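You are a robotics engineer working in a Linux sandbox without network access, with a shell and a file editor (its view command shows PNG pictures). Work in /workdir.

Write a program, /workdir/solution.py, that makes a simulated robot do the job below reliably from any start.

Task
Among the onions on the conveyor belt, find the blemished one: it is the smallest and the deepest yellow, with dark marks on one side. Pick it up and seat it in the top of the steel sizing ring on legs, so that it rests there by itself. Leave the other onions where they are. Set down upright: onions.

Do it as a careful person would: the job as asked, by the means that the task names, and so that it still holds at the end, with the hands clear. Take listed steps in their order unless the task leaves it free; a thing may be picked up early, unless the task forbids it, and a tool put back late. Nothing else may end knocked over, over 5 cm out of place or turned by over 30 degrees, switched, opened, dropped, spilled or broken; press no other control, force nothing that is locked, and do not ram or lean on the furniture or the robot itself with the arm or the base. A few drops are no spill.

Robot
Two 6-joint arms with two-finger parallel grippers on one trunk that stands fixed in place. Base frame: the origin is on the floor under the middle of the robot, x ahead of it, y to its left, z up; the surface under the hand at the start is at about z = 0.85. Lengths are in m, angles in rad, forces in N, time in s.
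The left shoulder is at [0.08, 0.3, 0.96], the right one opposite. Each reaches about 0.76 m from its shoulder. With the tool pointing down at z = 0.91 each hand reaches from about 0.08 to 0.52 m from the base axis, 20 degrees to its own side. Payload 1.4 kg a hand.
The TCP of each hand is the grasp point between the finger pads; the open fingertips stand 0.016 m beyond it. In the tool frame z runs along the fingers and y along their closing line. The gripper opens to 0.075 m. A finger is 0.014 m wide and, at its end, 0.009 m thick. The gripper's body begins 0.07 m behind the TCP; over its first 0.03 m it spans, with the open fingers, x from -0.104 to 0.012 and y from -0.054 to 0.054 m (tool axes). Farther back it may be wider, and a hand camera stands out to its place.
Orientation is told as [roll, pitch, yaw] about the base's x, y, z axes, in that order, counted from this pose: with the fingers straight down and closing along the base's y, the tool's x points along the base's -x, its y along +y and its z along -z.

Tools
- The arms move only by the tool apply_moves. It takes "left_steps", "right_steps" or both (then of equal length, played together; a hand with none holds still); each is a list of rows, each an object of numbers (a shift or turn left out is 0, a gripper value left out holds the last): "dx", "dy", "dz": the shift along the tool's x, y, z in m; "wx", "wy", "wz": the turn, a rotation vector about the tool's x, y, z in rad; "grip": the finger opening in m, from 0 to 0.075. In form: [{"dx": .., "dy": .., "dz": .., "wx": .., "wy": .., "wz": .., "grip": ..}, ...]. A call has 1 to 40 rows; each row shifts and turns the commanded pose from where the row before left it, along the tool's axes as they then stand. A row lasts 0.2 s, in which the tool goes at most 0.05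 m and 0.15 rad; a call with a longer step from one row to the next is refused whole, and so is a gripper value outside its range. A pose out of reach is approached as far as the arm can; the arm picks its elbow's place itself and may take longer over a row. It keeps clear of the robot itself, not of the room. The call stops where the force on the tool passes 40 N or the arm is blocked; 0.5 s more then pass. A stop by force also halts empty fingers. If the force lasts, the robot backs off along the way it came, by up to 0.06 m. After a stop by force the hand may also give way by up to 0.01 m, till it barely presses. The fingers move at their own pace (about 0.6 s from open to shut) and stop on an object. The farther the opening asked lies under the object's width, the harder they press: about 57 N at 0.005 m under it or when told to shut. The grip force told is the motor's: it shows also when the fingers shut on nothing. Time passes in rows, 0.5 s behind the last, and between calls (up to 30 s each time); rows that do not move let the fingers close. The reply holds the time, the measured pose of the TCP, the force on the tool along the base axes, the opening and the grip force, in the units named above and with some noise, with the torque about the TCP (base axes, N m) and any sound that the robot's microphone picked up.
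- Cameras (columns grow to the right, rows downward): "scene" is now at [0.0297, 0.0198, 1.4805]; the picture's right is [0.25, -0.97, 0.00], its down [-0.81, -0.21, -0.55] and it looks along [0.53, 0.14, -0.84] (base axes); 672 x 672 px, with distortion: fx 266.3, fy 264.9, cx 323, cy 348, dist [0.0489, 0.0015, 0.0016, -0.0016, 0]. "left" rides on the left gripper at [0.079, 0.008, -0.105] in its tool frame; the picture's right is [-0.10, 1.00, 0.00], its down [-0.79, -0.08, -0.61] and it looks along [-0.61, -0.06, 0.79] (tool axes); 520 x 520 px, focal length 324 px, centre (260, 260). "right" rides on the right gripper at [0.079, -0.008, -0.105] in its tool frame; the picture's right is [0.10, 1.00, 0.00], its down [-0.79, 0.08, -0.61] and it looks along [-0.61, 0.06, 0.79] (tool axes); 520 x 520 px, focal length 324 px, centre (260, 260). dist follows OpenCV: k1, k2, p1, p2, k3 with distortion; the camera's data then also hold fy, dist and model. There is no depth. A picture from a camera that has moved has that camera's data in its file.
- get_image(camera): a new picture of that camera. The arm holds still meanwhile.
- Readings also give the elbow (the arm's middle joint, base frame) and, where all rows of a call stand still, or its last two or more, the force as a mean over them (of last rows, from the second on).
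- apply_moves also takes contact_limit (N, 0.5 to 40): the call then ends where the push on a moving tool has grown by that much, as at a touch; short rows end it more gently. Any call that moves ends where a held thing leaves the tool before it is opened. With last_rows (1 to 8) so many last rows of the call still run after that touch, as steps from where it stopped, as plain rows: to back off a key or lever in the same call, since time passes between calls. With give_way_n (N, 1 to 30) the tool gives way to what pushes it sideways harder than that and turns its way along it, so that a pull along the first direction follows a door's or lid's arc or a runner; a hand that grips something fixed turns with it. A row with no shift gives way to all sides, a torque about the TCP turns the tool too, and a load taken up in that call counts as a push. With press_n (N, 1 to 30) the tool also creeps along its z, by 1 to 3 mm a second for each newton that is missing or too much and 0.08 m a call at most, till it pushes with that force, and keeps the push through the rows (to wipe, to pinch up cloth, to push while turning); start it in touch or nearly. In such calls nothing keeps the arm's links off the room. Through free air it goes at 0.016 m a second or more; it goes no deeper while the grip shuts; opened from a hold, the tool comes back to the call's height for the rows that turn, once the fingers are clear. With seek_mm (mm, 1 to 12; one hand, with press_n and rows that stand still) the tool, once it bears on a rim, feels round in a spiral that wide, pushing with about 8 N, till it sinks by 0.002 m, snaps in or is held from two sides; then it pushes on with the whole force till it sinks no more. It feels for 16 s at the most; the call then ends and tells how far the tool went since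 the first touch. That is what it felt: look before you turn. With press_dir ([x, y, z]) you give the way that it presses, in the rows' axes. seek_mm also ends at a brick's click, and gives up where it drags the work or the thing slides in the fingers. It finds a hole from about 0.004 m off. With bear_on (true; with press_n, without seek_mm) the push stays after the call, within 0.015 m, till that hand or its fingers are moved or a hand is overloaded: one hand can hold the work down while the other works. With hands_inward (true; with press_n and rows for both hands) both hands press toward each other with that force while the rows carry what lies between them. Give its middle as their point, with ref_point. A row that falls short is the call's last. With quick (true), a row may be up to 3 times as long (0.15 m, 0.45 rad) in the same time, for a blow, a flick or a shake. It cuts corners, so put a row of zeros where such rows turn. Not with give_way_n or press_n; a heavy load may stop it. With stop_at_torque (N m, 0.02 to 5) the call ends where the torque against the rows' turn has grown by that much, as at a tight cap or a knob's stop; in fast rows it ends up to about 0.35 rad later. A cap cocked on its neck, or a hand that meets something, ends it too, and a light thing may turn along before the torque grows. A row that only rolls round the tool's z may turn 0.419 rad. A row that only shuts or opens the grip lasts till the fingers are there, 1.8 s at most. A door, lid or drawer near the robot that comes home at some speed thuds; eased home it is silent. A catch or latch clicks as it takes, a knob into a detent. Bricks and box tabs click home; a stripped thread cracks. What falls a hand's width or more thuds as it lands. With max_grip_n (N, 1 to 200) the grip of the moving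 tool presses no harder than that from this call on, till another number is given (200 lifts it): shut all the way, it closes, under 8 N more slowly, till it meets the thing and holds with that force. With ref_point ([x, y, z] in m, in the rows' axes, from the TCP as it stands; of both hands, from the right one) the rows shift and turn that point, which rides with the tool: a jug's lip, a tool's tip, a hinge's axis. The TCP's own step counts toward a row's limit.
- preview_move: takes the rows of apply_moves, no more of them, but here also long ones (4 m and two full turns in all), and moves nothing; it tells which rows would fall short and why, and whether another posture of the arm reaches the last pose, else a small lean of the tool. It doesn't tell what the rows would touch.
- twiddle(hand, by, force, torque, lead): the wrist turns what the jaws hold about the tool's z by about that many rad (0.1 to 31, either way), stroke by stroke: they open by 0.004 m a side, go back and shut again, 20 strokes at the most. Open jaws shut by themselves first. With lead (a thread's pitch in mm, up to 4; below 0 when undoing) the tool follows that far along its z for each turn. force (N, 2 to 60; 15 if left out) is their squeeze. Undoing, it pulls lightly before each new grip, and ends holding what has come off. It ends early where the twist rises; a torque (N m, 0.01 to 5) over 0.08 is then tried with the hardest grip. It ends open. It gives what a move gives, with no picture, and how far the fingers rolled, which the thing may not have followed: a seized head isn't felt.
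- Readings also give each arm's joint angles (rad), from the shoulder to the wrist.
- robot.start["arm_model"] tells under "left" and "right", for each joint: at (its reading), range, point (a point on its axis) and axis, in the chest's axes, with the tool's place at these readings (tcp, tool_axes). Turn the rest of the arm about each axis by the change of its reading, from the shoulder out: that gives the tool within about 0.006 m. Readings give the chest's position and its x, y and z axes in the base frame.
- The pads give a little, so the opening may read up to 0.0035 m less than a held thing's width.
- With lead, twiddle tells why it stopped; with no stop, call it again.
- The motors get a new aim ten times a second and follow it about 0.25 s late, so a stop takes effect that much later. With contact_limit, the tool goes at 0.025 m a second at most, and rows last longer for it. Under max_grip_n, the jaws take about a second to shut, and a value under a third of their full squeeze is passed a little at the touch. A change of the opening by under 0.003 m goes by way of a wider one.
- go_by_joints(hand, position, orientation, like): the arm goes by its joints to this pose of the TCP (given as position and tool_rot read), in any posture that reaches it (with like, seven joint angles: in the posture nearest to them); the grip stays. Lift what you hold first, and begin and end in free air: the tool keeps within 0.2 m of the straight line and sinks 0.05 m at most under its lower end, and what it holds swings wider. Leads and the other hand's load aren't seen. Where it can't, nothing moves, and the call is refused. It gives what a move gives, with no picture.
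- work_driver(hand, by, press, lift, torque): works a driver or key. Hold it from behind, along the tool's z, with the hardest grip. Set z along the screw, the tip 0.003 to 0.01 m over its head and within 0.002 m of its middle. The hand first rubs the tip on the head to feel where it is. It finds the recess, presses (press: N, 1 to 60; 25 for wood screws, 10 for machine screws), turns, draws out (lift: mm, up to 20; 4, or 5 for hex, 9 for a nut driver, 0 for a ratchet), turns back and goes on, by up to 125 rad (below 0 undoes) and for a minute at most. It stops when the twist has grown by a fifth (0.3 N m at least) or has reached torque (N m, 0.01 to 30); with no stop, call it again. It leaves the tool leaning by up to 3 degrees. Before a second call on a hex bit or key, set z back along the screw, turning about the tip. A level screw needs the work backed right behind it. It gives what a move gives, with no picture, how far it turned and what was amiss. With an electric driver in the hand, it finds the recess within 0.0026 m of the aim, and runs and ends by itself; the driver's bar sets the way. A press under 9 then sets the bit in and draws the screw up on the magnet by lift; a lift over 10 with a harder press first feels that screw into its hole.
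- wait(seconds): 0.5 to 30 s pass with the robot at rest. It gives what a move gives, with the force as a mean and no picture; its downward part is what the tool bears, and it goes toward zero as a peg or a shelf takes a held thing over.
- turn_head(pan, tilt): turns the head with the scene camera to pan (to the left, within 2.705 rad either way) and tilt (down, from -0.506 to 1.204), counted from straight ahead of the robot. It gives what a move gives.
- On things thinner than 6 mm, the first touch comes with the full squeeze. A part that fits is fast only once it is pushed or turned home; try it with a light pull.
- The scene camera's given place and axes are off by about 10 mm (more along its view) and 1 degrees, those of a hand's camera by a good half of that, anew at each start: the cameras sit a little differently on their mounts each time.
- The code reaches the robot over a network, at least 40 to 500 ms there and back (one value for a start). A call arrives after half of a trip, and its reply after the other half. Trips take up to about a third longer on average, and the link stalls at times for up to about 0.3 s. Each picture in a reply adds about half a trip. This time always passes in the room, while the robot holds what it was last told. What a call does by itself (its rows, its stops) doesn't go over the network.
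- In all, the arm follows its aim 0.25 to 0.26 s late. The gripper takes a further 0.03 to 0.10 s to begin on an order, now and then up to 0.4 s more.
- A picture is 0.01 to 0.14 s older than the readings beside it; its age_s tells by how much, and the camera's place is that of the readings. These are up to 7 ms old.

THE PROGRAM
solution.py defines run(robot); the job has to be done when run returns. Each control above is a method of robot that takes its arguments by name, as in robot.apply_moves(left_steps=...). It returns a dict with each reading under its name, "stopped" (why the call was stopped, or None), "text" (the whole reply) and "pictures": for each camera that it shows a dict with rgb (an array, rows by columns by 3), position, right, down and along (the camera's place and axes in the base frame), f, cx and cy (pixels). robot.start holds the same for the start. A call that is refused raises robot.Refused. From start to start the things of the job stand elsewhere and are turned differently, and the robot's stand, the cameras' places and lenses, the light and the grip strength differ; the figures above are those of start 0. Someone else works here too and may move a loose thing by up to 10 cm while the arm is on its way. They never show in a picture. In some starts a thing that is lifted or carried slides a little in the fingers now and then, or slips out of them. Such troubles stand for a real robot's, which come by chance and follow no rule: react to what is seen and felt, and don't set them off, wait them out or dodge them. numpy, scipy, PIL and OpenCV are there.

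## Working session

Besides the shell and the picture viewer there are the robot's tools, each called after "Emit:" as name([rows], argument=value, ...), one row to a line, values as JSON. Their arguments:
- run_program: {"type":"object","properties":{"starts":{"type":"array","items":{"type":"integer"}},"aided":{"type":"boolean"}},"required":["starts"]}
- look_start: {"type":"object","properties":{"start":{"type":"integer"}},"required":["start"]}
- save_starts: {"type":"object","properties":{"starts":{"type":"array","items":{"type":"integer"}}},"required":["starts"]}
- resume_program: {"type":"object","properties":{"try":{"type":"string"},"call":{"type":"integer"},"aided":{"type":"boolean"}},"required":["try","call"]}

Start 0 reads:
time_s: 0.0
left_position: [0.3974, 0.298, 0.8853]
left_tool_rot: [-0.005, -0.004, -0.009]
left_force: [0.1, -0.3, 0.1]
left_ft_torque: [-0.03, 0.02, 0.01]
left_gripper_width: 0.0748
left_grip_force: 0.0
left_joint angles: [0.003, 0.464, 0.0, 1.628, 1.045, 1.566, -0.005]
left_elbow: [0.1987, 0.2984, 1.1931]
right_position: [0.3983, -0.2971, 0.8842]
right_tool_rot: [0.009, -0.004, 0.009]
right_force: [0.4, -0.6, -0.4]
right_ft_torque: [0.03, 0.0, 0.03]
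right_gripper_width: 0.0751
right_grip_force: 0.0
right_joint angles: [0.005, 0.468, 0.0, 1.628, 1.042, 1.562, -0.005]
right_elbow: [0.1987, -0.2967, 1.1974]
chest position: [-0.0001, 0.0001, 0.9599]
chest axes: [[1.0, 0.0, 0.0], [0.0, 1.0, 0.0], [0.0, 0.0, 1.0]]
head pan, tilt: [0.255, 0.995]
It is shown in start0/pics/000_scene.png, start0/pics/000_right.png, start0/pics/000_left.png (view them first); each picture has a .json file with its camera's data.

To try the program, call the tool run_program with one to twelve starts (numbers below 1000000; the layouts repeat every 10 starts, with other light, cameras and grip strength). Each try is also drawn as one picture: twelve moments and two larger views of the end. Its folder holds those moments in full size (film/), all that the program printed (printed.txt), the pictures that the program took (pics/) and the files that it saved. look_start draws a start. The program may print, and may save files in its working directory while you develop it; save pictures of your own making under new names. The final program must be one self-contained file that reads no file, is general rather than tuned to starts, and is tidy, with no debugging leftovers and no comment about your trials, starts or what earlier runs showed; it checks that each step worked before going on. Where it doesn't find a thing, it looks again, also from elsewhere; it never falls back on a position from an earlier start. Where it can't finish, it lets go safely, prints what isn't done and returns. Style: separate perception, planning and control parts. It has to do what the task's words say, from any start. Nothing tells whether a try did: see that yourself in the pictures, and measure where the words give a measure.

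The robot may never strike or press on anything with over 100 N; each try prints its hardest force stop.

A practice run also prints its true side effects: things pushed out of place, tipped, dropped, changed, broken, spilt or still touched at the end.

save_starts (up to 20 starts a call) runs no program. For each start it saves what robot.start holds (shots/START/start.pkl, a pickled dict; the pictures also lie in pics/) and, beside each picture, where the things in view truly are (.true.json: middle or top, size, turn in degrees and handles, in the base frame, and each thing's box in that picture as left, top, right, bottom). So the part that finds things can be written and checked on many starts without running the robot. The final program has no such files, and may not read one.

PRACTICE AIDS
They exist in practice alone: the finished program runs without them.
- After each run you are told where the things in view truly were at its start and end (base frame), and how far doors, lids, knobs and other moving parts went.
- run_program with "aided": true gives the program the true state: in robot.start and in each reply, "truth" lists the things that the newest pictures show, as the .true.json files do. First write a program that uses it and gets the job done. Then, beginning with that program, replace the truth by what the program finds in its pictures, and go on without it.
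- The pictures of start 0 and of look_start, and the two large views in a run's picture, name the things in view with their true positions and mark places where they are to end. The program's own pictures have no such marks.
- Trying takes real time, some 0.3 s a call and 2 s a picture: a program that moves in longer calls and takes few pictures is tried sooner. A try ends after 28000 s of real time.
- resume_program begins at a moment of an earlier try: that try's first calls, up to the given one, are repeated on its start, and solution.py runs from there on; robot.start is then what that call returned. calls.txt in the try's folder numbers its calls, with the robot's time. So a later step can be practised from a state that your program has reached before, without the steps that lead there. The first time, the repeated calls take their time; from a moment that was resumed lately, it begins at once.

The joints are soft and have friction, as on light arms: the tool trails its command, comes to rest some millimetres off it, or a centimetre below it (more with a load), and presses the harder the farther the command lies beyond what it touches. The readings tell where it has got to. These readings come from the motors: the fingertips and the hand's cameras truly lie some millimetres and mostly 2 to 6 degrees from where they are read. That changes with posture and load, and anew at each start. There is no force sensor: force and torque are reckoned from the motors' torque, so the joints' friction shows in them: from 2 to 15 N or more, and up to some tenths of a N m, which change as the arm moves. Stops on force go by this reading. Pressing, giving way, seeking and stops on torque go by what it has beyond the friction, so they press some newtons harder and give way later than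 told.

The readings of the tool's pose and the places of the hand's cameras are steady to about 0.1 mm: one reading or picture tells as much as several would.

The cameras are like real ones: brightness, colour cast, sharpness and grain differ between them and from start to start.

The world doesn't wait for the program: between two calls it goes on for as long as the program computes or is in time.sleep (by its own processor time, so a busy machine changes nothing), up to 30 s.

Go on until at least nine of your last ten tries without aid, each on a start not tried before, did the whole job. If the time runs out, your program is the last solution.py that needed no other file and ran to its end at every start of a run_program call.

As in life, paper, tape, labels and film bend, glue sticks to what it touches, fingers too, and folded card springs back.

```bash
cd /workdir; ls -laR . | head -50; cat start0/pics/*.json; nproc; python3 -c "import cv2,scipy,numpy;print(cv2.__version__,scipy.__version__,numpy.__version__)"
```

```text
.:
total 16
drwxr-xr-x  4 agent agent 4096 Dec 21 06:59 .
drwxr-xr-x 22 root  root  4096 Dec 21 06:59 ..
drwxr-xr-x  2 agent agent 4096 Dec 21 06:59 pics
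drwxr-xr-x  3 agent agent 4096 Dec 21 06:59 start0

./pics:
total 8
drwxr-xr-x 2 agent agent 4096 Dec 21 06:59 .
drwxr-xr-x 4 agent agent 4096 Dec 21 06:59 ..

./start0:
total 12
drwxr-xr-x 3 agent agent 4096 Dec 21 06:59 .
drwxr-xr-x 4 agent agent 4096 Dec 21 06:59 ..
drwxr-xr-x 2 agent agent 4096 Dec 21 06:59 pics

./start0/pics:
total 1188
drwxr-xr-x 2 agent agent   4096 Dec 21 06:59 .
drwxr-xr-x 3 agent agent   4096 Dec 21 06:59 ..
-rw-r--r-- 1 agent agent    195 Jan  1  1970 000_left.json
-rw-r--r-- 1 agent agent 308885 Jan  1  1970 000_left.png
-rw-r--r-- 1 agent agent    195 Jan  1  1970 000_right.json
-rw-r--r-- 1 agent agent 300769 Jan  1  1970 000_right.png
-rw-r--r-- 1 agent agent    274 Jan  1  1970 000_scene.json
-rw-r--r-- 1 agent agent 578338 Jan  1  1970 000_scene.png
{"position": [0.318, 0.3077, 0.99], "right": [0.108, 0.9941, -0.006], "down": [0.7839, -0.0814, 0.6155], "along": [0.6113, -0.0712, -0.7882], "f": 324.3, "cx": 260.0, "cy": 260.0, "age_s": 0.066}{"position": [0.318, -0.3065, 0.9885], "right": [-0.1057, 0.9943, 0.007], "down": [0.7837, 0.079, 0.616], "along": [0.6121, 0.0705, -0.7877], "f": 324.3, "cx": 260.0, "cy": 260.0, "age_s": 0.061}{"position": [0.0297, 0.0198, 1.4805], "right": [0.2529, -0.9675, 0.0], "down": [-0.8112, -0.212, -0.545], "along": [0.5273, 0.1378, -0.8384], "f": 266.3, "cx": 323.0, "cy": 348.0, "fy": 264.9, "dist": [0.0489, 0.0015, 0.0016, -0.0016, 0], "model": "radial", "age_s": 0.067}2
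4.12.0 1.16.1 2.3.5
```

View /workdir/start0/pics/000_scene.png

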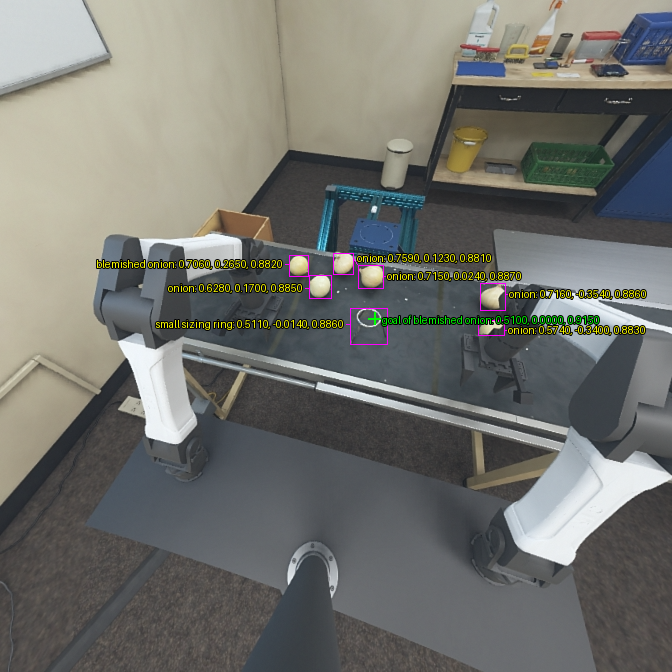

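View /workdir/start0/pics/000_right.png

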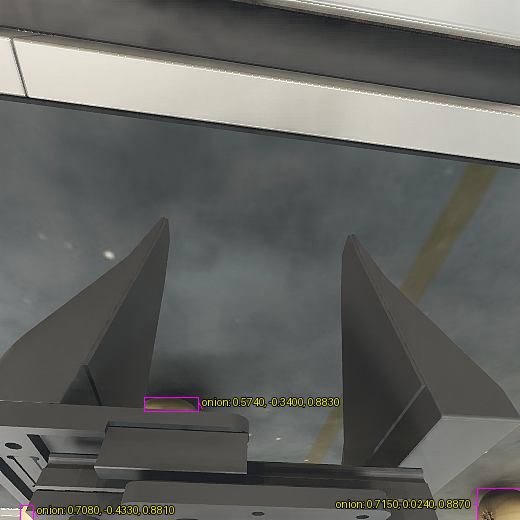

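View /workdir/start0/pics/000_left.png

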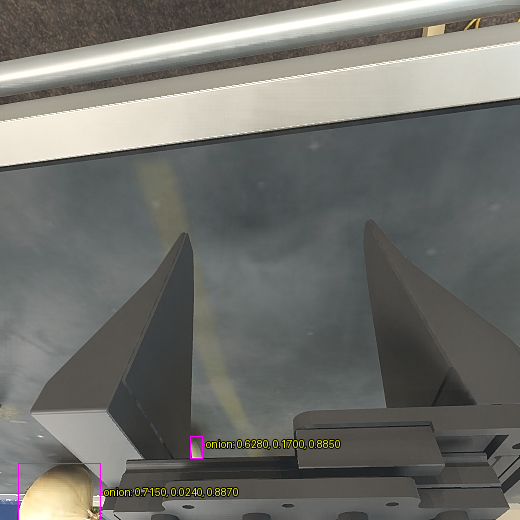

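Emit:
save_starts(starts=[0,1,2,3,4,5,6,7,8,9,10,11,12,13,14,15,16,17,18,19])

```text
shots/0: start.pkl, pics/000_scene.true.json, pics/000_right.true.json, pics/000_left.true.json
shots/1: start.pkl, pics/000_scene.true.json, pics/000_right.true.json, pics/000_left.true.json
shots/2: start.pkl, pics/000_scene.true.json, pics/000_right.true.json, pics/000_left.true.json
shots/3: start.pkl, pics/000_scene.true.json, pics/000_right.true.json, pics/000_left.true.json
shots/4: start.pkl, pics/000_scene.true.json, pics/000_right.true.json, pics/000_left.true.json
shots/5: start.pkl, pics/000_scene.true.json, pics/000_right.true.json, pics/000_left.true.json
shots/6: start.pkl, pics/000_scene.true.json, pics/000_right.true.json, pics/000_left.true.json
shots/7: start.pkl, pics/000_scene.true.json, pics/000_right.true.json, pics/000_left.true.json
shots/8: start.pkl, pics/000_scene.true.json, pics/000_right.true.json, pics/000_left.true.json
shots/9: start.pkl, pics/000_scene.true.json, pics/000_right.true.json, pics/000_left.true.json
shots/10: start.pkl, pics/000_scene.true.json, pics/000_right.true.json, pics/000_left.true.json
shots/11: start.pkl, pics/000_scene.true.json, pics/000_right.true.json, pics/000_left.true.json
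shots/12: start.pkl, pics/000_scene.true.json, pics/000_right.true.json, pics/000_left.true.json
shots/13: start.pkl, pics/000_scene.true.json, pics/000_right.true.json, pics/000_left.true.json
shots/14: start.pkl, pics/000_scene.true.json, pics/000_right.true.json, pics/000_left.true.json
shots/15: start.pkl, pics/000_scene.true.json, pics/000_right.true.json, pics/000_left.true.json
shots/16: start.pkl, pics/000_scene.true.json, pics/000_right.true.json, pics/000_left.true.json
shots/17: start.pkl, pics/000_scene.true.json, pics/000_right.true.json, pics/000_left.true.json
shots/18: start.pkl, pics/000_scene.true.json, pics/000_right.true.json, pics/000_left.true.json
shots/19: start.pkl, pics/000_scene.true.json, pics/000_right.true.json, pics/000_left.true.json
```

```bash
cd /workdir; ls shots/0/pics; cat shots/0/pics/000_scene.true.json; python3 -c "
import pickle,pprint,numpy as np
s=pickle.load(open('shots/0/start.pkl','rb'))
for k,v in s.items():
    if k=='pictures':
        for c,p in v.items(): print(c,{a:(b if a!='rgb' else b.shape) for a,b in p.items()})
    else: print(k,':',v)
"
```

```text
000_left.json
000_left.png
000_left.true.json
000_right.json
000_right.png
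000_right.true.json
000_scene.json
000_scene.png
000_scene.true.json
{"time_s": 0.0, "things": [{"name": "blemished onion", "centre": [0.706, 0.265, 0.882], "size": [0.065, 0.064, 0.065], "yaw": 176.0, "tilt": 0, "foot_top_z": [0.85, 0.915], "box": [289, 255, 308, 276]}, {"name": "small sizing ring", "top": [0.51, 0.0, 0.915], "size": [0.08, 0.08], "yaw": 0.0}, {"name": "onion", "centre": [0.574, -0.34, 0.883], "size": [0.075, 0.072, 0.067], "yaw": 0.0, "tilt": 0, "foot_top_z": [0.85, 0.917], "box": [478, 320, 504, 335]}, {"name": "onion", "centre": [0.628, 0.17, 0.885], "size": [0.073, 0.066, 0.071], "yaw": 0.0, "tilt": 0, "foot_top_z": [0.85, 0.921], "box": [309, 275, 331, 298]}, {"name": "small sizing ring", "centre": [0.511, -0.014, 0.886], "size": [0.114, 0.1, 0.076], "yaw": 0.0, "tilt": 0, "foot_top_z": [0.849, 0.924], "box": [350, 308, 387, 344]}, {"name": "onion", "centre": [0.716, -0.354, 0.886], "size": [0.071, 0.073, 0.072], "yaw": 0.0, "tilt": 0, "foot_top_z": [0.85, 0.922], "box": [480, 283, 505, 310]}, {"name": "onion", "centre": [0.708, -0.433, 0.881], "size": [0.078, 0.073, 0.062], "yaw": 0.0, "tilt": 0, "foot_top_z": [0.85, 0.912]}, {"name": "onion", "centre": [0.759, 0.123, 0.881], "size": [0.076, 0.069, 0.061], "yaw": 0.0, "tilt": 0, "foot_top_z": [0.85, 0.911], "box": [333, 253, 353, 274]}, {"name": "onion", "centre": [0.715, 0.024, 0.887], "size": [0.073, 0.082, 0.073], "yaw": 0.0, "tilt": 0, "foot_top_z": [0.85, 0.923], "box": [358, 265, 383, 288]}]}stopped : None
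text : time_s: 0.0
left_position: [0.3974, 0.298, 0.8853]
left_tool_rot: [-0.005, -0.004, -0.009]
left_force: [0.1, -0.3, 0.1]
left_ft_torque: [-0.03, 0.02, 0.01]
left_gripper_width: 0.0748
left_grip_force: 0.0
left_joint angles: [0.003, 0.464, 0.0, 1.628, 1.045, 1.566, -0.005]
left_elbow: [0.1987, 0.2984, 1.1931]
right_position: [0.3983, -0.2971, 0.8842]
right_tool_rot: [0.009, -0.004, 0.009]
right_force: [0.4, -0.6, -0.4]
right_ft_torque: [0.03, 0.0, 0.03]
right_gripper_width: 0.0751
right_grip_force: 0.0
right_joint angles: [0.005, 0.468, 0.0, 1.628, 1.042, 1.562, -0.005]
right_elbow: [0.1987, -0.2967, 1.1974]
chest position: [-0.0001, 0.0001, 0.9599]
chest axes: [[1.0, 0.0, 0.0], [0.0, 1.0, 0.0], [0.0, 0.0, 1.0]]
head pan, tilt: [0.255, 0.995]
time_s : 0.0
left_position : [0.3974, 0.298, 0.8853]
left_tool_rot : [-0.005, -0.004, -0.009]
left_force : [0.1, -0.3, 0.1]
left_ft_torque : [-0.03, 0.02, 0.01]
left_gripper_width : 0.0748
left_grip_force : 0.0
left_joint angles : [0.003, 0.464, 0.0, 1.628, 1.045, 1.566, -0.005]
left_elbow : [0.1987, 0.2984, 1.1931]
right_position : [0.3983, -0.2971, 0.8842]
right_tool_rot : [0.009, -0.004, 0.009]
right_force : [0.4, -0.6, -0.4]
right_ft_torque : [0.03, 0.0, 0.03]
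right_gripper_width : 0.0751
right_grip_force : 0.0
right_joint angles : [0.005, 0.468, 0.0, 1.628, 1.042, 1.562, -0.005]
right_elbow : [0.1987, -0.2967, 1.1974]
chest position : [-0.0001, 0.0001, 0.9599]
chest axes : [[1.0, 0.0, 0.0], [0.0, 1.0, 0.0], [0.0, 0.0, 1.0]]
head pan, tilt : [0.255, 0.995]
scene {'position': array([0.0297, 0.0198, 1.4805]), 'right': array([ 0.2529, -0.9675,  0.    ]), 'down': array([-0.8112, -0.212 , -0.545 ]), 'along': array([ 0.5273,  0.1378, -0.8384]), 'f': 266.3, 'cx': 323.0, 'cy': 348.0, 'fy': 264.9, 'dist': array([ 0.0489,  0.0015,  0.0016, -0.0016,  0.    ]), 'model': 'radial', 'age_s': 0.067, 'rgb': (672, 672, 3)}
right {'position': array([ 0.318 , -0.3065,  0.9885]), 'right': array([-0.1057,  0.9943,  0.007 ]), 'down': array([0.7837, 0.079 , 0.616 ]), 'along': array([ 0.6121,  0.0705, -0.7877]), 'f': 324.3, 'cx': 260.0, 'cy': 260.0, 'age_s': 0.061, 'rgb': (520, 520, 3)}
left {'position': array([0.318 , 0.3077, 0.99  ]), 'right': array([ 0.108 ,  0.9941, -0.006 ]), 'down': array([ 0.7839, -0.0814,  0.6155]), 'along': array([ 0.6113, -0.0712, -0.7882]), 'f': 324.3, 'cx': 260.0, 'cy': 260.0, 'age_s': 0.066, 'rgb': (520, 520, 3)}
arm_model : {'left': {'at': [0.00419, 0.46496, 0.0, 1.62787, 1.04563, 1.56539, -0.00489], 'range': [[-2.58309, 3.01942], [-1.53589, 2.05949], [0.0, 0.0], [0.03491, 3.05433], [-1.53589, 1.53589], [0.03491, 3.10669], [-2.05949, 2.05949]], 'point': [[0.06, 0.3, -0.0409], [0.08, 0.2999, 0.0], [0.08, 0.2999, 0.0], [0.1984, 0.2994, 0.236], [0.4407, 0.2984, 0.1658], [0.4804, 0.2983, 0.0919], [0.441, 0.2982, 0.0565]], 'axis': [[0.0, 0.0, -1.0], [0.0042, 1.0, 0.0], [0.0, 0.0, 0.0], [0.0042, 1.0, 0.0], [0.0042, 1.0, 0.0], [1.0, -0.0042, 0.0032], [-0.0032, 0.0054, 1.0]], 'slides': [False, False, False, False, False, False,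 False], 'tcp': [0.3974, 0.2979, -0.0746], 'tool_axes': [[-1.0, 0.0091, -0.0032], [0.0091, 0.9999, -0.0054], [0.0032, -0.0054, -1.0]]}, 'right': {'at': [0.00489, 0.46827, 0.0, 1.62752, 1.04161, 1.56259, -0.00454], 'range': [[-2.58309, 3.01942], [-1.53589, 2.05949], [0.0, 0.0], [0.03491, 3.05433], [-1.53589, 1.53589], [0.03491, 3.10669], [-2.05949, 2.05949]], 'point': [[0.06, -0.3, -0.0409], [0.08, -0.2999, 0.0], [0.08, -0.2999, 0.0], [0.1991, -0.2993, 0.2356], [0.4412, -0.2981, 0.1647], [0.481, -0.2979, 0.0909], [0.4417, -0.2978, 0.0554]], 'axis': [[0.0, 0.0, 1.0], [-0.005, 1.0, 0.0], [0.0, 0.0, 0.0], [-0.005, 1.0, 0.0], [-0.005, 1.0, 0.0], [-1.0, -0.005, -0.0042], [0.0041, 0.0082, -1.0]], 'slides': [False, False, False, False, False, False, False], 'tcp': [0.3982, -0.2972, -0.0758], 'tool_axes': [[-0.9999, -0.0095, -0.0042], [-0.0096, 0.9999, 0.0081], [0.0041, 0.0082, -1.0]]}}
```

```bash
cd /workdir; python3 -c "
import pickle,json,numpy as np
from PIL import Image
for i in range(20):
    s=pickle.load(open(f'shots/{i}/start.pkl','rb'))
    t=json.load(open(f'shots/{i}/pics/000_scene.true.json'))
    print('---',i,s['left_position'],s['right_position'],s['head pan, tilt'],s['chest position'],s['pictures']['scene']['position'],s['pictures']['scene']['f'], s['pictures']['left']['f'])
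    for o in t['things']:
        print('   ',o['name'],o.get('centre',o.get('top')),o['size'],o['yaw'],o.get('tilt'),o.get('foot_top_z'),o.get('box'))
ims=[pickle.load(open(f'shots/{i}/start.pkl','rb'))['pictures']['scene']['rgb'] for i in range(20)]
for k in range(5):
    Image.fromarray(np.vstack([np.hstack(ims[4*k:4*k+2]),np.hstack(ims[4*k+2:4*k+4])])).save(f'pics/m{k}.png')
"
```

```text
--- 0 [0.3974, 0.298, 0.8853] [0.3983, -0.2971, 0.8842] [0.255, 0.995] [-0.0001, 0.0001, 0.9599] [0.0297 0.0198 1.4805] 266.3 324.3
    blemished onion [0.706, 0.265, 0.882] [0.065, 0.064, 0.065] 176.0 0 [0.85, 0.915] [289, 255, 308, 276]
    small sizing ring [0.51, 0.0, 0.915] [0.08, 0.08] 0.0 None None None
    onion [0.574, -0.34, 0.883] [0.075, 0.072, 0.067] 0.0 0 [0.85, 0.917] [478, 320, 504, 335]
    onion [0.628, 0.17, 0.885] [0.073, 0.066, 0.071] 0.0 0 [0.85, 0.921] [309, 275, 331, 298]
    small sizing ring [0.511, -0.014, 0.886] [0.114, 0.1, 0.076] 0.0 0 [0.849, 0.924] [350, 308, 387, 344]
    onion [0.716, -0.354, 0.886] [0.071, 0.073, 0.072] 0.0 0 [0.85, 0.922] [480, 283, 505, 310]
    onion [0.708, -0.433, 0.881] [0.078, 0.073, 0.062] 0.0 0 [0.85, 0.912] None
    onion [0.759, 0.123, 0.881] [0.076, 0.069, 0.061] 0.0 0 [0.85, 0.911] [333, 253, 353, 274]
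    onion [0.715, 0.024, 0.887] [0.073, 0.082, 0.073] 0.0 0 [0.85, 0.923] [358, 265, 383, 288]
--- 1 [0.398, 0.2994, 0.886] [0.3967, -0.3005, 0.8849] [0.202, 0.742] [0.0002, 0.0, 0.9601] [0.0464 0.0189 1.5025] 254.6 324.3
    blemished onion [0.6, 0.136, 0.882] [0.065, 0.064, 0.065] -7.0 0 [0.85, 0.915] [310, 363, 330, 383]
    small sizing ring [0.51, 0.05, 0.915] [0.08, 0.08] 0.0 None None None
    onion [0.574, -0.29, 0.883] [0.075, 0.072, 0.067] 0.0 0 [0.85, 0.917] [450, 386, 477, 409]
    onion [0.628, 0.22, 0.885] [0.073, 0.066, 0.071] 0.0 0 [0.85, 0.921] [286, 352, 307, 373]
    small sizing ring [0.511, 0.036, 0.886] [0.114, 0.1, 0.076] 0.0 0 [0.849, 0.924] [328, 381, 364, 419]
    onion [0.716, -0.304, 0.886] [0.071, 0.073, 0.072] 0.0 0 [0.85, 0.922] [445, 352, 471, 376]
    onion [0.708, -0.383, 0.881] [0.078, 0.073, 0.062] 0.0 0 [0.85, 0.912] [471, 360, 492, 382]
    onion [0.759, 0.173, 0.881] [0.076, 0.069, 0.061] 0.0 0 [0.85, 0.911] [310, 331, 328, 350]
    onion [0.715, 0.074, 0.887] [0.073, 0.082, 0.073] 0.0 0 [0.85, 0.923] [332, 340, 356, 361]
--- 2 [0.3976, 0.2999, 0.8855] [0.3977, -0.303, 0.8844] [0.213, 0.895] [-0.0, -0.0002, 0.96] [0.0373 0.0179 1.4886] 346.6 324.3
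    blemished onion [0.617, -0.008, 0.882] [0.065, 0.064, 0.065] -100.0 0 [0.85, 0.915] [377, 308, 404, 335]
    small sizing ring [0.51, -0.05, 0.915] [0.08, 0.08] 0.0 None None None
    onion [0.574, -0.39, 0.883] [0.075, 0.072, 0.067] 0.0 0 [0.85, 0.917] [555, 343, 567, 352]
    small sizing ring [0.511, -0.064, 0.886] [0.114, 0.1, 0.076] 0.0 0 [0.849, 0.924] [386, 336, 432, 384]
    onion [0.628, 0.12, 0.885] [0.073, 0.066, 0.071] 0.0 0 [0.85, 0.921] [325, 296, 352, 325]
    onion [0.716, -0.404, 0.886] [0.071, 0.073, 0.072] 0.0 0 [0.85, 0.922] [546, 295, 574, 326]
    onion [0.708, -0.483, 0.881] [0.078, 0.073, 0.062] 0.0 0 [0.85, 0.912] None
    onion [0.715, -0.026, 0.887] [0.073, 0.082, 0.073] 0.0 0 [0.85, 0.923] [386, 280, 419, 309]
    onion [0.759, 0.073, 0.881] [0.076, 0.069, 0.061] 0.0 0 [0.85, 0.911] [352, 267, 378, 293]
--- 3 [0.3973, 0.3003, 0.8859] [0.3984, -0.3029, 0.8844] [-0.136, 0.864] [-0.0001, -0.0001, 0.9601] [ 0.0405 -0.0118  1.4913] 335.2 324.3
    blemished onion [0.618, 0.083, 0.882] [0.065, 0.064, 0.065] -8.0 0 [0.85, 0.915] [240, 317, 267, 343]
    small sizing ring [0.51, 0.0, 0.915] [0.08, 0.08] 0.0 None None None
    onion [0.574, -0.34, 0.883] [0.075, 0.072, 0.067] 0.0 0 [0.85, 0.917] [413, 310, 434, 330]
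    onion [0.628, 0.17, 0.885] [0.073, 0.066, 0.071] 0.0 0 [0.85, 0.921] [201, 314, 231, 344]
    small sizing ring [0.511, -0.014, 0.886] [0.114, 0.1, 0.076] 0.0 0 [0.849, 0.924] [273, 338, 318, 389]
    onion [0.716, -0.354, 0.886] [0.071, 0.073, 0.072] 0.0 0 [0.85, 0.922] [401, 271, 424, 302]
    onion [0.708, -0.433, 0.881] [0.078, 0.073, 0.062] 0.0 0 [0.85, 0.912] None
    onion [0.759, 0.123, 0.881] [0.076, 0.069, 0.061] 0.0 0 [0.85, 0.911] [225, 281, 251, 307]
    onion [0.715, 0.024, 0.887] [0.073, 0.082, 0.073] 0.0 0 [0.85, 0.923] [259, 286, 293, 314]
--- 4 [0.3967, 0.3033, 0.8854] [0.3966, -0.2976, 0.8842] [-0.017, 0.873] [0.0001, 0.0003, 0.96] [ 0.0407 -0.0015  1.4906] 280.1 324.3
    blemished onion [0.583, 0.166, 0.882] [0.065, 0.064, 0.065] 73.0 0 [0.85, 0.915] [257, 332, 279, 354]
    small sizing ring [0.56, 0.05, 0.915] [0.08, 0.08] 0.0 None None None
    onion [0.624, -0.29, 0.883] [0.075, 0.072, 0.067] 0.0 0 [0.85, 0.917] [406, 315, 430, 340]
    onion [0.678, 0.22, 0.885] [0.073, 0.066, 0.071] 0.0 0 [0.85, 0.921] [242, 309, 265, 332]
    small sizing ring [0.561, 0.036, 0.886] [0.114, 0.1, 0.076] 0.0 0 [0.849, 0.924] [293, 329, 328, 368]
    onion [0.766, -0.304, 0.886] [0.071, 0.073, 0.072] 0.0 0 [0.85, 0.922] [401, 284, 424, 309]
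    onion [0.758, -0.383, 0.881] [0.078, 0.073, 0.062] 0.0 0 [0.85, 0.912] [425, 288, 448, 309]
    onion [0.809, 0.173, 0.881] [0.076, 0.069, 0.061] 0.0 0 [0.85, 0.911] [263, 284, 282, 305]
    onion [0.765, 0.074, 0.887] [0.073, 0.082, 0.073] 0.0 0 [0.85, 0.923] [288, 289, 313, 311]
--- 5 [0.398, 0.2979, 0.8859] [0.3979, -0.3005, 0.8848] [0.466, 0.902] [-0.0001, -0.0003, 0.96] [0.0297 0.0381 1.488 ] 248.3 324.3
    blemished onion [0.588, 0.134, 0.882] [0.065, 0.064, 0.065] 0.0 0 [0.85, 0.915] [359, 321, 379, 341]
    small sizing ring [0.51, 0.05, 0.915] [0.08, 0.08] 0.0 None None None
    onion [0.574, -0.29, 0.883] [0.075, 0.072, 0.067] 0.0 0 [0.85, 0.917] [500, 372, 533, 395]
    onion [0.628, 0.22, 0.885] [0.073, 0.066, 0.071] 0.0 0 [0.85, 0.921] [339, 304, 358, 324]
    small sizing ring [0.511, 0.036, 0.886] [0.114, 0.1, 0.076] 0.0 0 [0.849, 0.924] [368, 340, 404, 373]
    onion [0.716, -0.304, 0.886] [0.071, 0.073, 0.072] 0.0 0 [0.85, 0.922] [506, 336, 538, 362]
    onion [0.708, -0.383, 0.881] [0.078, 0.073, 0.062] 0.0 0 [0.85, 0.912] [536, 350, 567, 375]
    onion [0.759, 0.173, 0.881] [0.076, 0.069, 0.061] 0.0 0 [0.85, 0.911] [365, 287, 384, 306]
    onion [0.715, 0.074, 0.887] [0.073, 0.082, 0.073] 0.0 0 [0.85, 0.923] [387, 301, 410, 323]
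--- 6 [0.3976, 0.301, 0.885] [0.3981, -0.2996, 0.8842] [0.293, 0.761] [0.0, -0.0001, 0.9601] [0.0433 0.027  1.5005] 275.7 324.3
    blemished onion [0.671, 0.081, 0.882] [0.065, 0.064, 0.065] -91.0 0 [0.85, 0.915] [351, 340, 372, 361]
    small sizing ring [0.56, 0.0, 0.915] [0.08, 0.08] 0.0 None None None
    onion [0.624, -0.34, 0.883] [0.075, 0.072, 0.067] 0.0 0 [0.85, 0.917] [500, 379, 531, 409]
    onion [0.678, 0.17, 0.885] [0.073, 0.066, 0.071] 0.0 0 [0.85, 0.921] [325, 332, 345, 354]
    small sizing ring [0.561, -0.014, 0.886] [0.114, 0.1, 0.076] 0.0 0 [0.849, 0.924] [367, 364, 404, 402]
    onion [0.766, -0.354, 0.886] [0.071, 0.073, 0.072] 0.0 0 [0.85, 0.922] [496, 344, 526, 371]
    onion [0.758, -0.433, 0.881] [0.078, 0.073, 0.062] 0.0 0 [0.85, 0.912] [525, 355, 557, 367]
    onion [0.809, 0.123, 0.881] [0.076, 0.069, 0.061] 0.0 0 [0.85, 0.911] [347, 313, 367, 332]
--- 7 [0.3969, 0.3, 0.8849] [0.3947, -0.3009, 0.8844] [0.063, 0.768] [-0.0001, -0.0, 0.9601] [0.0468 0.0058 1.5   ] 261.3 324.3
    blemished onion [0.62, 0.083, 0.882] [0.065, 0.064, 0.065] 81.0 0 [0.85, 0.915] [306, 347, 325, 367]
    small sizing ring [0.51, 0.0, 0.915] [0.08, 0.08] 0.0 None None None
    onion [0.574, -0.34, 0.883] [0.075, 0.072, 0.067] 0.0 0 [0.85, 0.917] [441, 361, 464, 379]
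    onion [0.628, 0.17, 0.885] [0.073, 0.066, 0.071] 0.0 0 [0.85, 0.921] [279, 342, 299, 364]
    small sizing ring [0.511, -0.014, 0.886] [0.114, 0.1, 0.076] 0.0 0 [0.849, 0.924] [327, 367, 360, 405]
    onion [0.716, -0.354, 0.886] [0.071, 0.073, 0.072] 0.0 0 [0.85, 0.922] [433, 329, 457, 352]
    onion [0.759, 0.123, 0.881] [0.076, 0.069, 0.061] 0.0 0 [0.85, 0.911] [299, 319, 317, 339]
    onion [0.715, 0.024, 0.887] [0.073, 0.082, 0.073] 0.0 0 [0.85, 0.923] [322, 326, 347, 347]
--- 8 [0.3975, 0.3031, 0.8862] [0.3974, -0.3008, 0.885] [-0.138, 0.838] [0.0001, -0.0001, 0.9599] [ 0.0421 -0.0123  1.4937] 304.6 324.3
    blemished onion [0.531, 0.12, 0.882] [0.065, 0.064, 0.065] 78.0 0 [0.85, 0.915] [234, 362, 261, 389]
    small sizing ring [0.51, 0.0, 0.915] [0.08, 0.08] 0.0 None None None
    onion [0.574, -0.34, 0.883] [0.075, 0.072, 0.067] 0.0 0 [0.85, 0.917] [403, 330, 423, 350]
    onion [0.628, 0.17, 0.885] [0.073, 0.066, 0.071] 0.0 0 [0.85, 0.921] [215, 335, 242, 362]
    small sizing ring [0.511, -0.014, 0.886] [0.114, 0.1, 0.076] 0.0 0 [0.849, 0.924] [280, 356, 320, 402]
    onion [0.716, -0.354, 0.886] [0.071, 0.073, 0.072] 0.0 0 [0.85, 0.922] [392, 295, 413, 321]
    onion [0.759, 0.123, 0.881] [0.076, 0.069, 0.061] 0.0 0 [0.85, 0.911] [237, 304, 259, 328]
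    onion [0.715, 0.024, 0.887] [0.073, 0.082, 0.073] 0.0 0 [0.85, 0.923] [267, 308, 297, 334]
--- 9 [0.3978, 0.2972, 0.8859] [0.3975, -0.3003, 0.8846] [0.4, 0.787] [0.0001, -0.0001, 0.9598] [0.0386 0.0358 1.4981] 296.4 324.3
    blemished onion [0.75, 0.263, 0.882] [0.065, 0.064, 0.065] -151.0 0 [0.85, 0.915] [334, 310, 355, 331]
    small sizing ring [0.51, 0.05, 0.915] [0.08, 0.08] 0.0 None None None
    onion [0.574, -0.29, 0.883] [0.075, 0.072, 0.067] 0.0 0 [0.85, 0.917] [527, 413, 566, 443]
    onion [0.628, 0.22, 0.885] [0.073, 0.066, 0.071] 0.0 0 [0.85, 0.921] [333, 336, 355, 360]
    small sizing ring [0.511, 0.036, 0.886] [0.114, 0.1, 0.076] 0.0 0 [0.849, 0.924] [370, 379, 414, 419]
    onion [0.716, -0.304, 0.886] [0.071, 0.073, 0.072] 0.0 0 [0.85, 0.922] [529, 371, 566, 401]
    onion [0.708, -0.383, 0.881] [0.078, 0.073, 0.062] 0.0 0 [0.85, 0.912] [565, 386, 603, 416]
    onion [0.759, 0.173, 0.881] [0.076, 0.069, 0.061] 0.0 0 [0.85, 0.911] [360, 316, 383, 337]
    onion [0.715, 0.074, 0.887] [0.073, 0.082, 0.073] 0.0 0 [0.85, 0.923] [387, 331, 415, 356]
--- 10 [0.3974, 0.2999, 0.8856] [0.3981, -0.2987, 0.8845] [0.387, 0.899] [0.0001, -0.0001, 0.9599] [0.0327 0.0321 1.4883] 286.8 324.3
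    blemished onion [0.706, 0.265, 0.882] [0.065, 0.064, 0.065] 176.0 0 [0.85, 0.915] [322, 286, 342, 307]
    small sizing ring [0.51, 0.0, 0.915] [0.08, 0.08] 0.0 None None None
    onion [0.574, -0.34, 0.883] [0.075, 0.072, 0.067] 0.0 0 [0.85, 0.917] [530, 376, 564, 394]
    onion [0.628, 0.17, 0.885] [0.073, 0.066, 0.071] 0.0 0 [0.85, 0.921] [342, 307, 364, 332]
    small sizing ring [0.511, -0.014, 0.886] [0.114, 0.1, 0.076] 0.0 0 [0.849, 0.924] [381, 348, 422, 387]
    onion [0.716, -0.354, 0.886] [0.071, 0.073, 0.072] 0.0 0 [0.85, 0.922] [532, 335, 566, 365]
    onion [0.708, -0.433, 0.881] [0.078, 0.073, 0.062] 0.0 0 [0.85, 0.912] None
    onion [0.759, 0.123, 0.881] [0.076, 0.069, 0.061] 0.0 0 [0.85, 0.911] [368, 287, 390, 309]
    onion [0.715, 0.024, 0.887] [0.073, 0.082, 0.073] 0.0 0 [0.85, 0.923] [395, 302, 422, 326]
--- 11 [0.3982, 0.2998, 0.886] [0.3971, -0.3013, 0.8849] [0.166, 0.908] [-0.0, 0.0001, 0.96] [0.0372 0.0139 1.4875] 349.5 324.3
    blemished onion [0.6, 0.136, 0.882] [0.065, 0.064, 0.065] -7.0 0 [0.85, 0.915] [301, 295, 327, 323]
    small sizing ring [0.51, 0.05, 0.915] [0.08, 0.08] 0.0 None None None
    onion [0.574, -0.29, 0.883] [0.075, 0.072, 0.067] 0.0 0 [0.85, 0.917] [487, 324, 522, 354]
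    onion [0.628, 0.22, 0.885] [0.073, 0.066, 0.071] 0.0 0 [0.85, 0.921] [267, 280, 296, 310]
    small sizing ring [0.511, 0.036, 0.886] [0.114, 0.1, 0.076] 0.0 0 [0.849, 0.924] [325, 319, 372, 368]
    onion [0.716, -0.304, 0.886] [0.071, 0.073, 0.072] 0.0 0 [0.85, 0.922] [485, 279, 520, 313]
    onion [0.708, -0.383, 0.881] [0.078, 0.073, 0.062] 0.0 0 [0.85, 0.912] [519, 289, 544, 319]
    onion [0.759, 0.173, 0.881] [0.076, 0.069, 0.061] 0.0 0 [0.85, 0.911] [298, 251, 324, 278]
    onion [0.715, 0.074, 0.887] [0.073, 0.082, 0.073] 0.0 0 [0.85, 0.923] [330, 264, 363, 293]
--- 12 [0.3978, 0.2979, 0.8853] [0.3974, -0.2995, 0.8845] [-0.215, 0.799] [-0.0001, -0.0001, 0.96] [ 0.043  -0.0194  1.497 ] 320.7 324.3
    blemished onion [0.617, -0.008, 0.882] [0.065, 0.064, 0.065] -100.0 0 [0.85, 0.915] [255, 346, 281, 370]
    small sizing ring [0.51, -0.05, 0.915] [0.08, 0.08] 0.0 None None None
    small sizing ring [0.511, -0.064, 0.886] [0.114, 0.1, 0.076] 0.0 0 [0.849, 0.924] [274, 366, 315, 415]
    onion [0.628, 0.12, 0.885] [0.073, 0.066, 0.071] 0.0 0 [0.85, 0.921] [202, 347, 231, 375]
    onion [0.708, -0.483, 0.881] [0.078, 0.073, 0.062] 0.0 0 [0.85, 0.912] None
    onion [0.715, -0.026, 0.887] [0.073, 0.082, 0.073] 0.0 0 [0.85, 0.923] [256, 317, 287, 344]
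    onion [0.759, 0.073, 0.881] [0.076, 0.069, 0.061] 0.0 0 [0.85, 0.911] [223, 314, 247, 339]
--- 13 [0.3967, 0.3033, 0.8854] [0.3985, -0.2994, 0.8845] [-0.204, 0.904] [-0.0001, 0.0001, 0.9599] [ 0.0368 -0.0171  1.4878] 296.0 324.3
    blemished onion [0.618, 0.083, 0.882] [0.065, 0.064, 0.065] -8.0 0 [0.85, 0.915] [227, 317, 252, 341]
    small sizing ring [0.51, 0.0, 0.915] [0.08, 0.08] 0.0 None None None
    onion [0.574, -0.34, 0.883] [0.075, 0.072, 0.067] 0.0 0 [0.85, 0.917] [380, 308, 396, 326]
    onion [0.628, 0.17, 0.885] [0.073, 0.066, 0.071] 0.0 0 [0.85, 0.921] [191, 315, 220, 343]
    small sizing ring [0.511, -0.014, 0.886] [0.114, 0.1, 0.076] 0.0 0 [0.849, 0.924] [258, 335, 299, 381]
    onion [0.716, -0.354, 0.886] [0.071, 0.073, 0.072] 0.0 0 [0.85, 0.922] [370, 274, 387, 300]
    onion [0.708, -0.433, 0.881] [0.078, 0.073, 0.062] 0.0 0 [0.85, 0.912] None
    onion [0.759, 0.123, 0.881] [0.076, 0.069, 0.061] 0.0 0 [0.85, 0.911] [213, 284, 236, 308]
    onion [0.715, 0.024, 0.887] [0.073, 0.082, 0.073] 0.0 0 [0.85, 0.923] [244, 288, 274, 313]
--- 14 [0.3965, 0.301, 0.8849] [0.3963, -0.3027, 0.8842] [0.405, 0.7] [-0.0001, 0.0001, 0.96] [0.0427 0.0379 1.5064] 320.4 324.3
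    blemished onion [0.583, 0.166, 0.882] [0.065, 0.064, 0.065] 73.0 0 [0.85, 0.915] [350, 387, 375, 412]
    small sizing ring [0.56, 0.05, 0.915] [0.08, 0.08] 0.0 None None None
    onion [0.624, -0.29, 0.883] [0.075, 0.072, 0.067] 0.0 0 [0.85, 0.917] [552, 433, 594, 472]
    onion [0.678, 0.22, 0.885] [0.073, 0.066, 0.071] 0.0 0 [0.85, 0.921] [343, 357, 366, 381]
    small sizing ring [0.561, 0.036, 0.886] [0.114, 0.1, 0.076] 0.0 0 [0.849, 0.924] [385, 399, 430, 442]
    onion [0.766, -0.304, 0.886] [0.071, 0.073, 0.072] 0.0 0 [0.85, 0.922] [551, 389, 591, 423]
    onion [0.758, -0.383, 0.881] [0.078, 0.073, 0.062] 0.0 0 [0.85, 0.912] [589, 405, 635, 437]
    onion [0.809, 0.173, 0.881] [0.076, 0.069, 0.061] 0.0 0 [0.85, 0.911] [371, 336, 395, 358]
    onion [0.765, 0.074, 0.887] [0.073, 0.082, 0.073] 0.0 0 [0.85, 0.923] [399, 351, 428, 377]
--- 15 [0.3976, 0.3017, 0.8854] [0.398, -0.3006, 0.8843] [-0.152, 0.881] [0.0001, 0.0001, 0.96] [ 0.0392 -0.013   1.4898] 283.5 324.3
    blemished onion [0.588, 0.134, 0.882] [0.065, 0.064, 0.065] 0.0 0 [0.85, 0.915] [230, 332, 254, 354]
    small sizing ring [0.51, 0.05, 0.915] [0.08, 0.08] 0.0 None None None
    onion [0.574, -0.29, 0.883] [0.075, 0.072, 0.067] 0.0 0 [0.85, 0.917] [377, 318, 401, 341]
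    onion [0.628, 0.22, 0.885] [0.073, 0.066, 0.071] 0.0 0 [0.85, 0.921] [197, 322, 224, 347]
    small sizing ring [0.511, 0.036, 0.886] [0.114, 0.1, 0.076] 0.0 0 [0.849, 0.924] [257, 342, 297, 385]
    onion [0.716, -0.304, 0.886] [0.071, 0.073, 0.072] 0.0 0 [0.85, 0.922] [369, 285, 393, 310]
    onion [0.708, -0.383, 0.881] [0.078, 0.073, 0.062] 0.0 0 [0.85, 0.912] [393, 288, 404, 310]
    onion [0.759, 0.173, 0.881] [0.076, 0.069, 0.061] 0.0 0 [0.85, 0.911] [221, 293, 242, 316]
    onion [0.715, 0.074, 0.887] [0.073, 0.082, 0.073] 0.0 0 [0.85, 0.923] [249, 297, 277, 321]
--- 16 [0.3972, 0.3006, 0.8861] [0.3977, -0.3007, 0.8851] [0.201, 0.634] [-0.0001, 0.0001, 0.9601] [0.0515 0.0198 1.513 ] 267.3 324.3
    blemished onion [0.671, 0.081, 0.882] [0.065, 0.064, 0.065] -91.0 0 [0.85, 0.915] [332, 378, 352, 399]
    small sizing ring [0.56, 0.0, 0.915] [0.08, 0.08] 0.0 None None None
    onion [0.624, -0.34, 0.883] [0.075, 0.072, 0.067] 0.0 0 [0.85, 0.917] [473, 409, 502, 437]
    onion [0.678, 0.17, 0.885] [0.073, 0.066, 0.071] 0.0 0 [0.85, 0.921] [306, 372, 326, 393]
    small sizing ring [0.561, -0.014, 0.886] [0.114, 0.1, 0.076] 0.0 0 [0.849, 0.924] [350, 402, 385, 439]
    onion [0.766, -0.354, 0.886] [0.071, 0.073, 0.072] 0.0 0 [0.85, 0.922] [466, 375, 493, 400]
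    onion [0.758, -0.433, 0.881] [0.078, 0.073, 0.062] 0.0 0 [0.85, 0.912] [493, 384, 522, 398]
    onion [0.809, 0.123, 0.881] [0.076, 0.069, 0.061] 0.0 0 [0.85, 0.911] [328, 352, 346, 370]
--- 17 [0.3974, 0.2998, 0.8855] [0.3942, -0.2995, 0.8842] [0.316, 0.918] [-0.0001, -0.0001, 0.96] [0.0335 0.026  1.4867] 319.6 324.3
    blemished onion [0.62, 0.083, 0.882] [0.065, 0.064, 0.065] 81.0 0 [0.85, 0.915] [357, 305, 382, 328]
    small sizing ring [0.51, 0.0, 0.915] [0.08, 0.08] 0.0 None None None
    onion [0.574, -0.34, 0.883] [0.075, 0.072, 0.067] 0.0 0 [0.85, 0.917] [530, 356, 565, 378]
    onion [0.628, 0.17, 0.885] [0.073, 0.066, 0.071] 0.0 0 [0.85, 0.921] [325, 293, 350, 319]
    small sizing ring [0.511, -0.014, 0.886] [0.114, 0.1, 0.076] 0.0 0 [0.849, 0.924] [372, 335, 416, 377]
    onion [0.716, -0.354, 0.886] [0.071, 0.073, 0.072] 0.0 0 [0.85, 0.922] [531, 312, 567, 344]
    onion [0.759, 0.123, 0.881] [0.076, 0.069, 0.061] 0.0 0 [0.85, 0.911] [354, 268, 378, 293]
    onion [0.715, 0.024, 0.887] [0.073, 0.082, 0.073] 0.0 0 [0.85, 0.923] [384, 283, 413, 310]
--- 18 [0.3976, 0.3029, 0.8853] [0.3976, -0.3018, 0.8845] [0.25, 0.995] [0.0001, 0.0002, 0.96] [0.0297 0.0193 1.4804] 312.1 324.3
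    blemished onion [0.531, 0.12, 0.882] [0.065, 0.064, 0.065] 78.0 0 [0.85, 0.915] [315, 293, 341, 320]
    small sizing ring [0.51, 0.0, 0.915] [0.08, 0.08] 0.0 None None None
    onion [0.574, -0.34, 0.883] [0.075, 0.072, 0.067] 0.0 0 [0.85, 0.917] [508, 313, 542, 332]
    onion [0.628, 0.17, 0.885] [0.073, 0.066, 0.071] 0.0 0 [0.85, 0.921] [305, 261, 330, 289]
    small sizing ring [0.511, -0.014, 0.886] [0.114, 0.1, 0.076] 0.0 0 [0.849, 0.924] [356, 301, 399, 344]
    onion [0.716, -0.354, 0.886] [0.071, 0.073, 0.072] 0.0 0 [0.85, 0.922] [508, 269, 542, 302]
    onion [0.759, 0.123, 0.881] [0.076, 0.069, 0.061] 0.0 0 [0.85, 0.911] [333, 235, 357, 260]
    onion [0.715, 0.024, 0.887] [0.073, 0.082, 0.073] 0.0 0 [0.85, 0.923] [364, 248, 393, 276]
--- 19 [0.3975, 0.3018, 0.8848] [0.3971, -0.3029, 0.8846] [0.08, 0.764] [0.0, -0.0001, 0.9601] [0.0468 0.0075 1.5003] 242.8 324.3
    blemished onion [0.75, 0.263, 0.882] [0.065, 0.064, 0.065] -151.0 0 [0.85, 0.915] [265, 330, 283, 347]
    small sizing ring [0.51, 0.05, 0.915] [0.08, 0.08] 0.0 None None None
    onion [0.574, -0.29, 0.883] [0.075, 0.072, 0.067] 0.0 0 [0.85, 0.917] [422, 370, 446, 392]
    onion [0.628, 0.22, 0.885] [0.073, 0.066, 0.071] 0.0 0 [0.85, 0.921] [267, 351, 288, 372]
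    small sizing ring [0.511, 0.036, 0.886] [0.114, 0.1, 0.076] 0.0 0 [0.849, 0.924] [312, 376, 345, 412]
    onion [0.716, -0.304, 0.886] [0.071, 0.073, 0.072] 0.0 0 [0.85, 0.922] [416, 340, 440, 362]
    onion [0.708, -0.383, 0.881] [0.078, 0.073, 0.062] 0.0 0 [0.85, 0.912] [439, 344, 460, 364]
    onion [0.759, 0.173, 0.881] [0.076, 0.069, 0.061] 0.0 0 [0.85, 0.911] [289, 330, 306, 348]
    onion [0.715, 0.074, 0.887] [0.073, 0.082, 0.073] 0.0 0 [0.85, 0.923] [311, 337, 334, 356]
```

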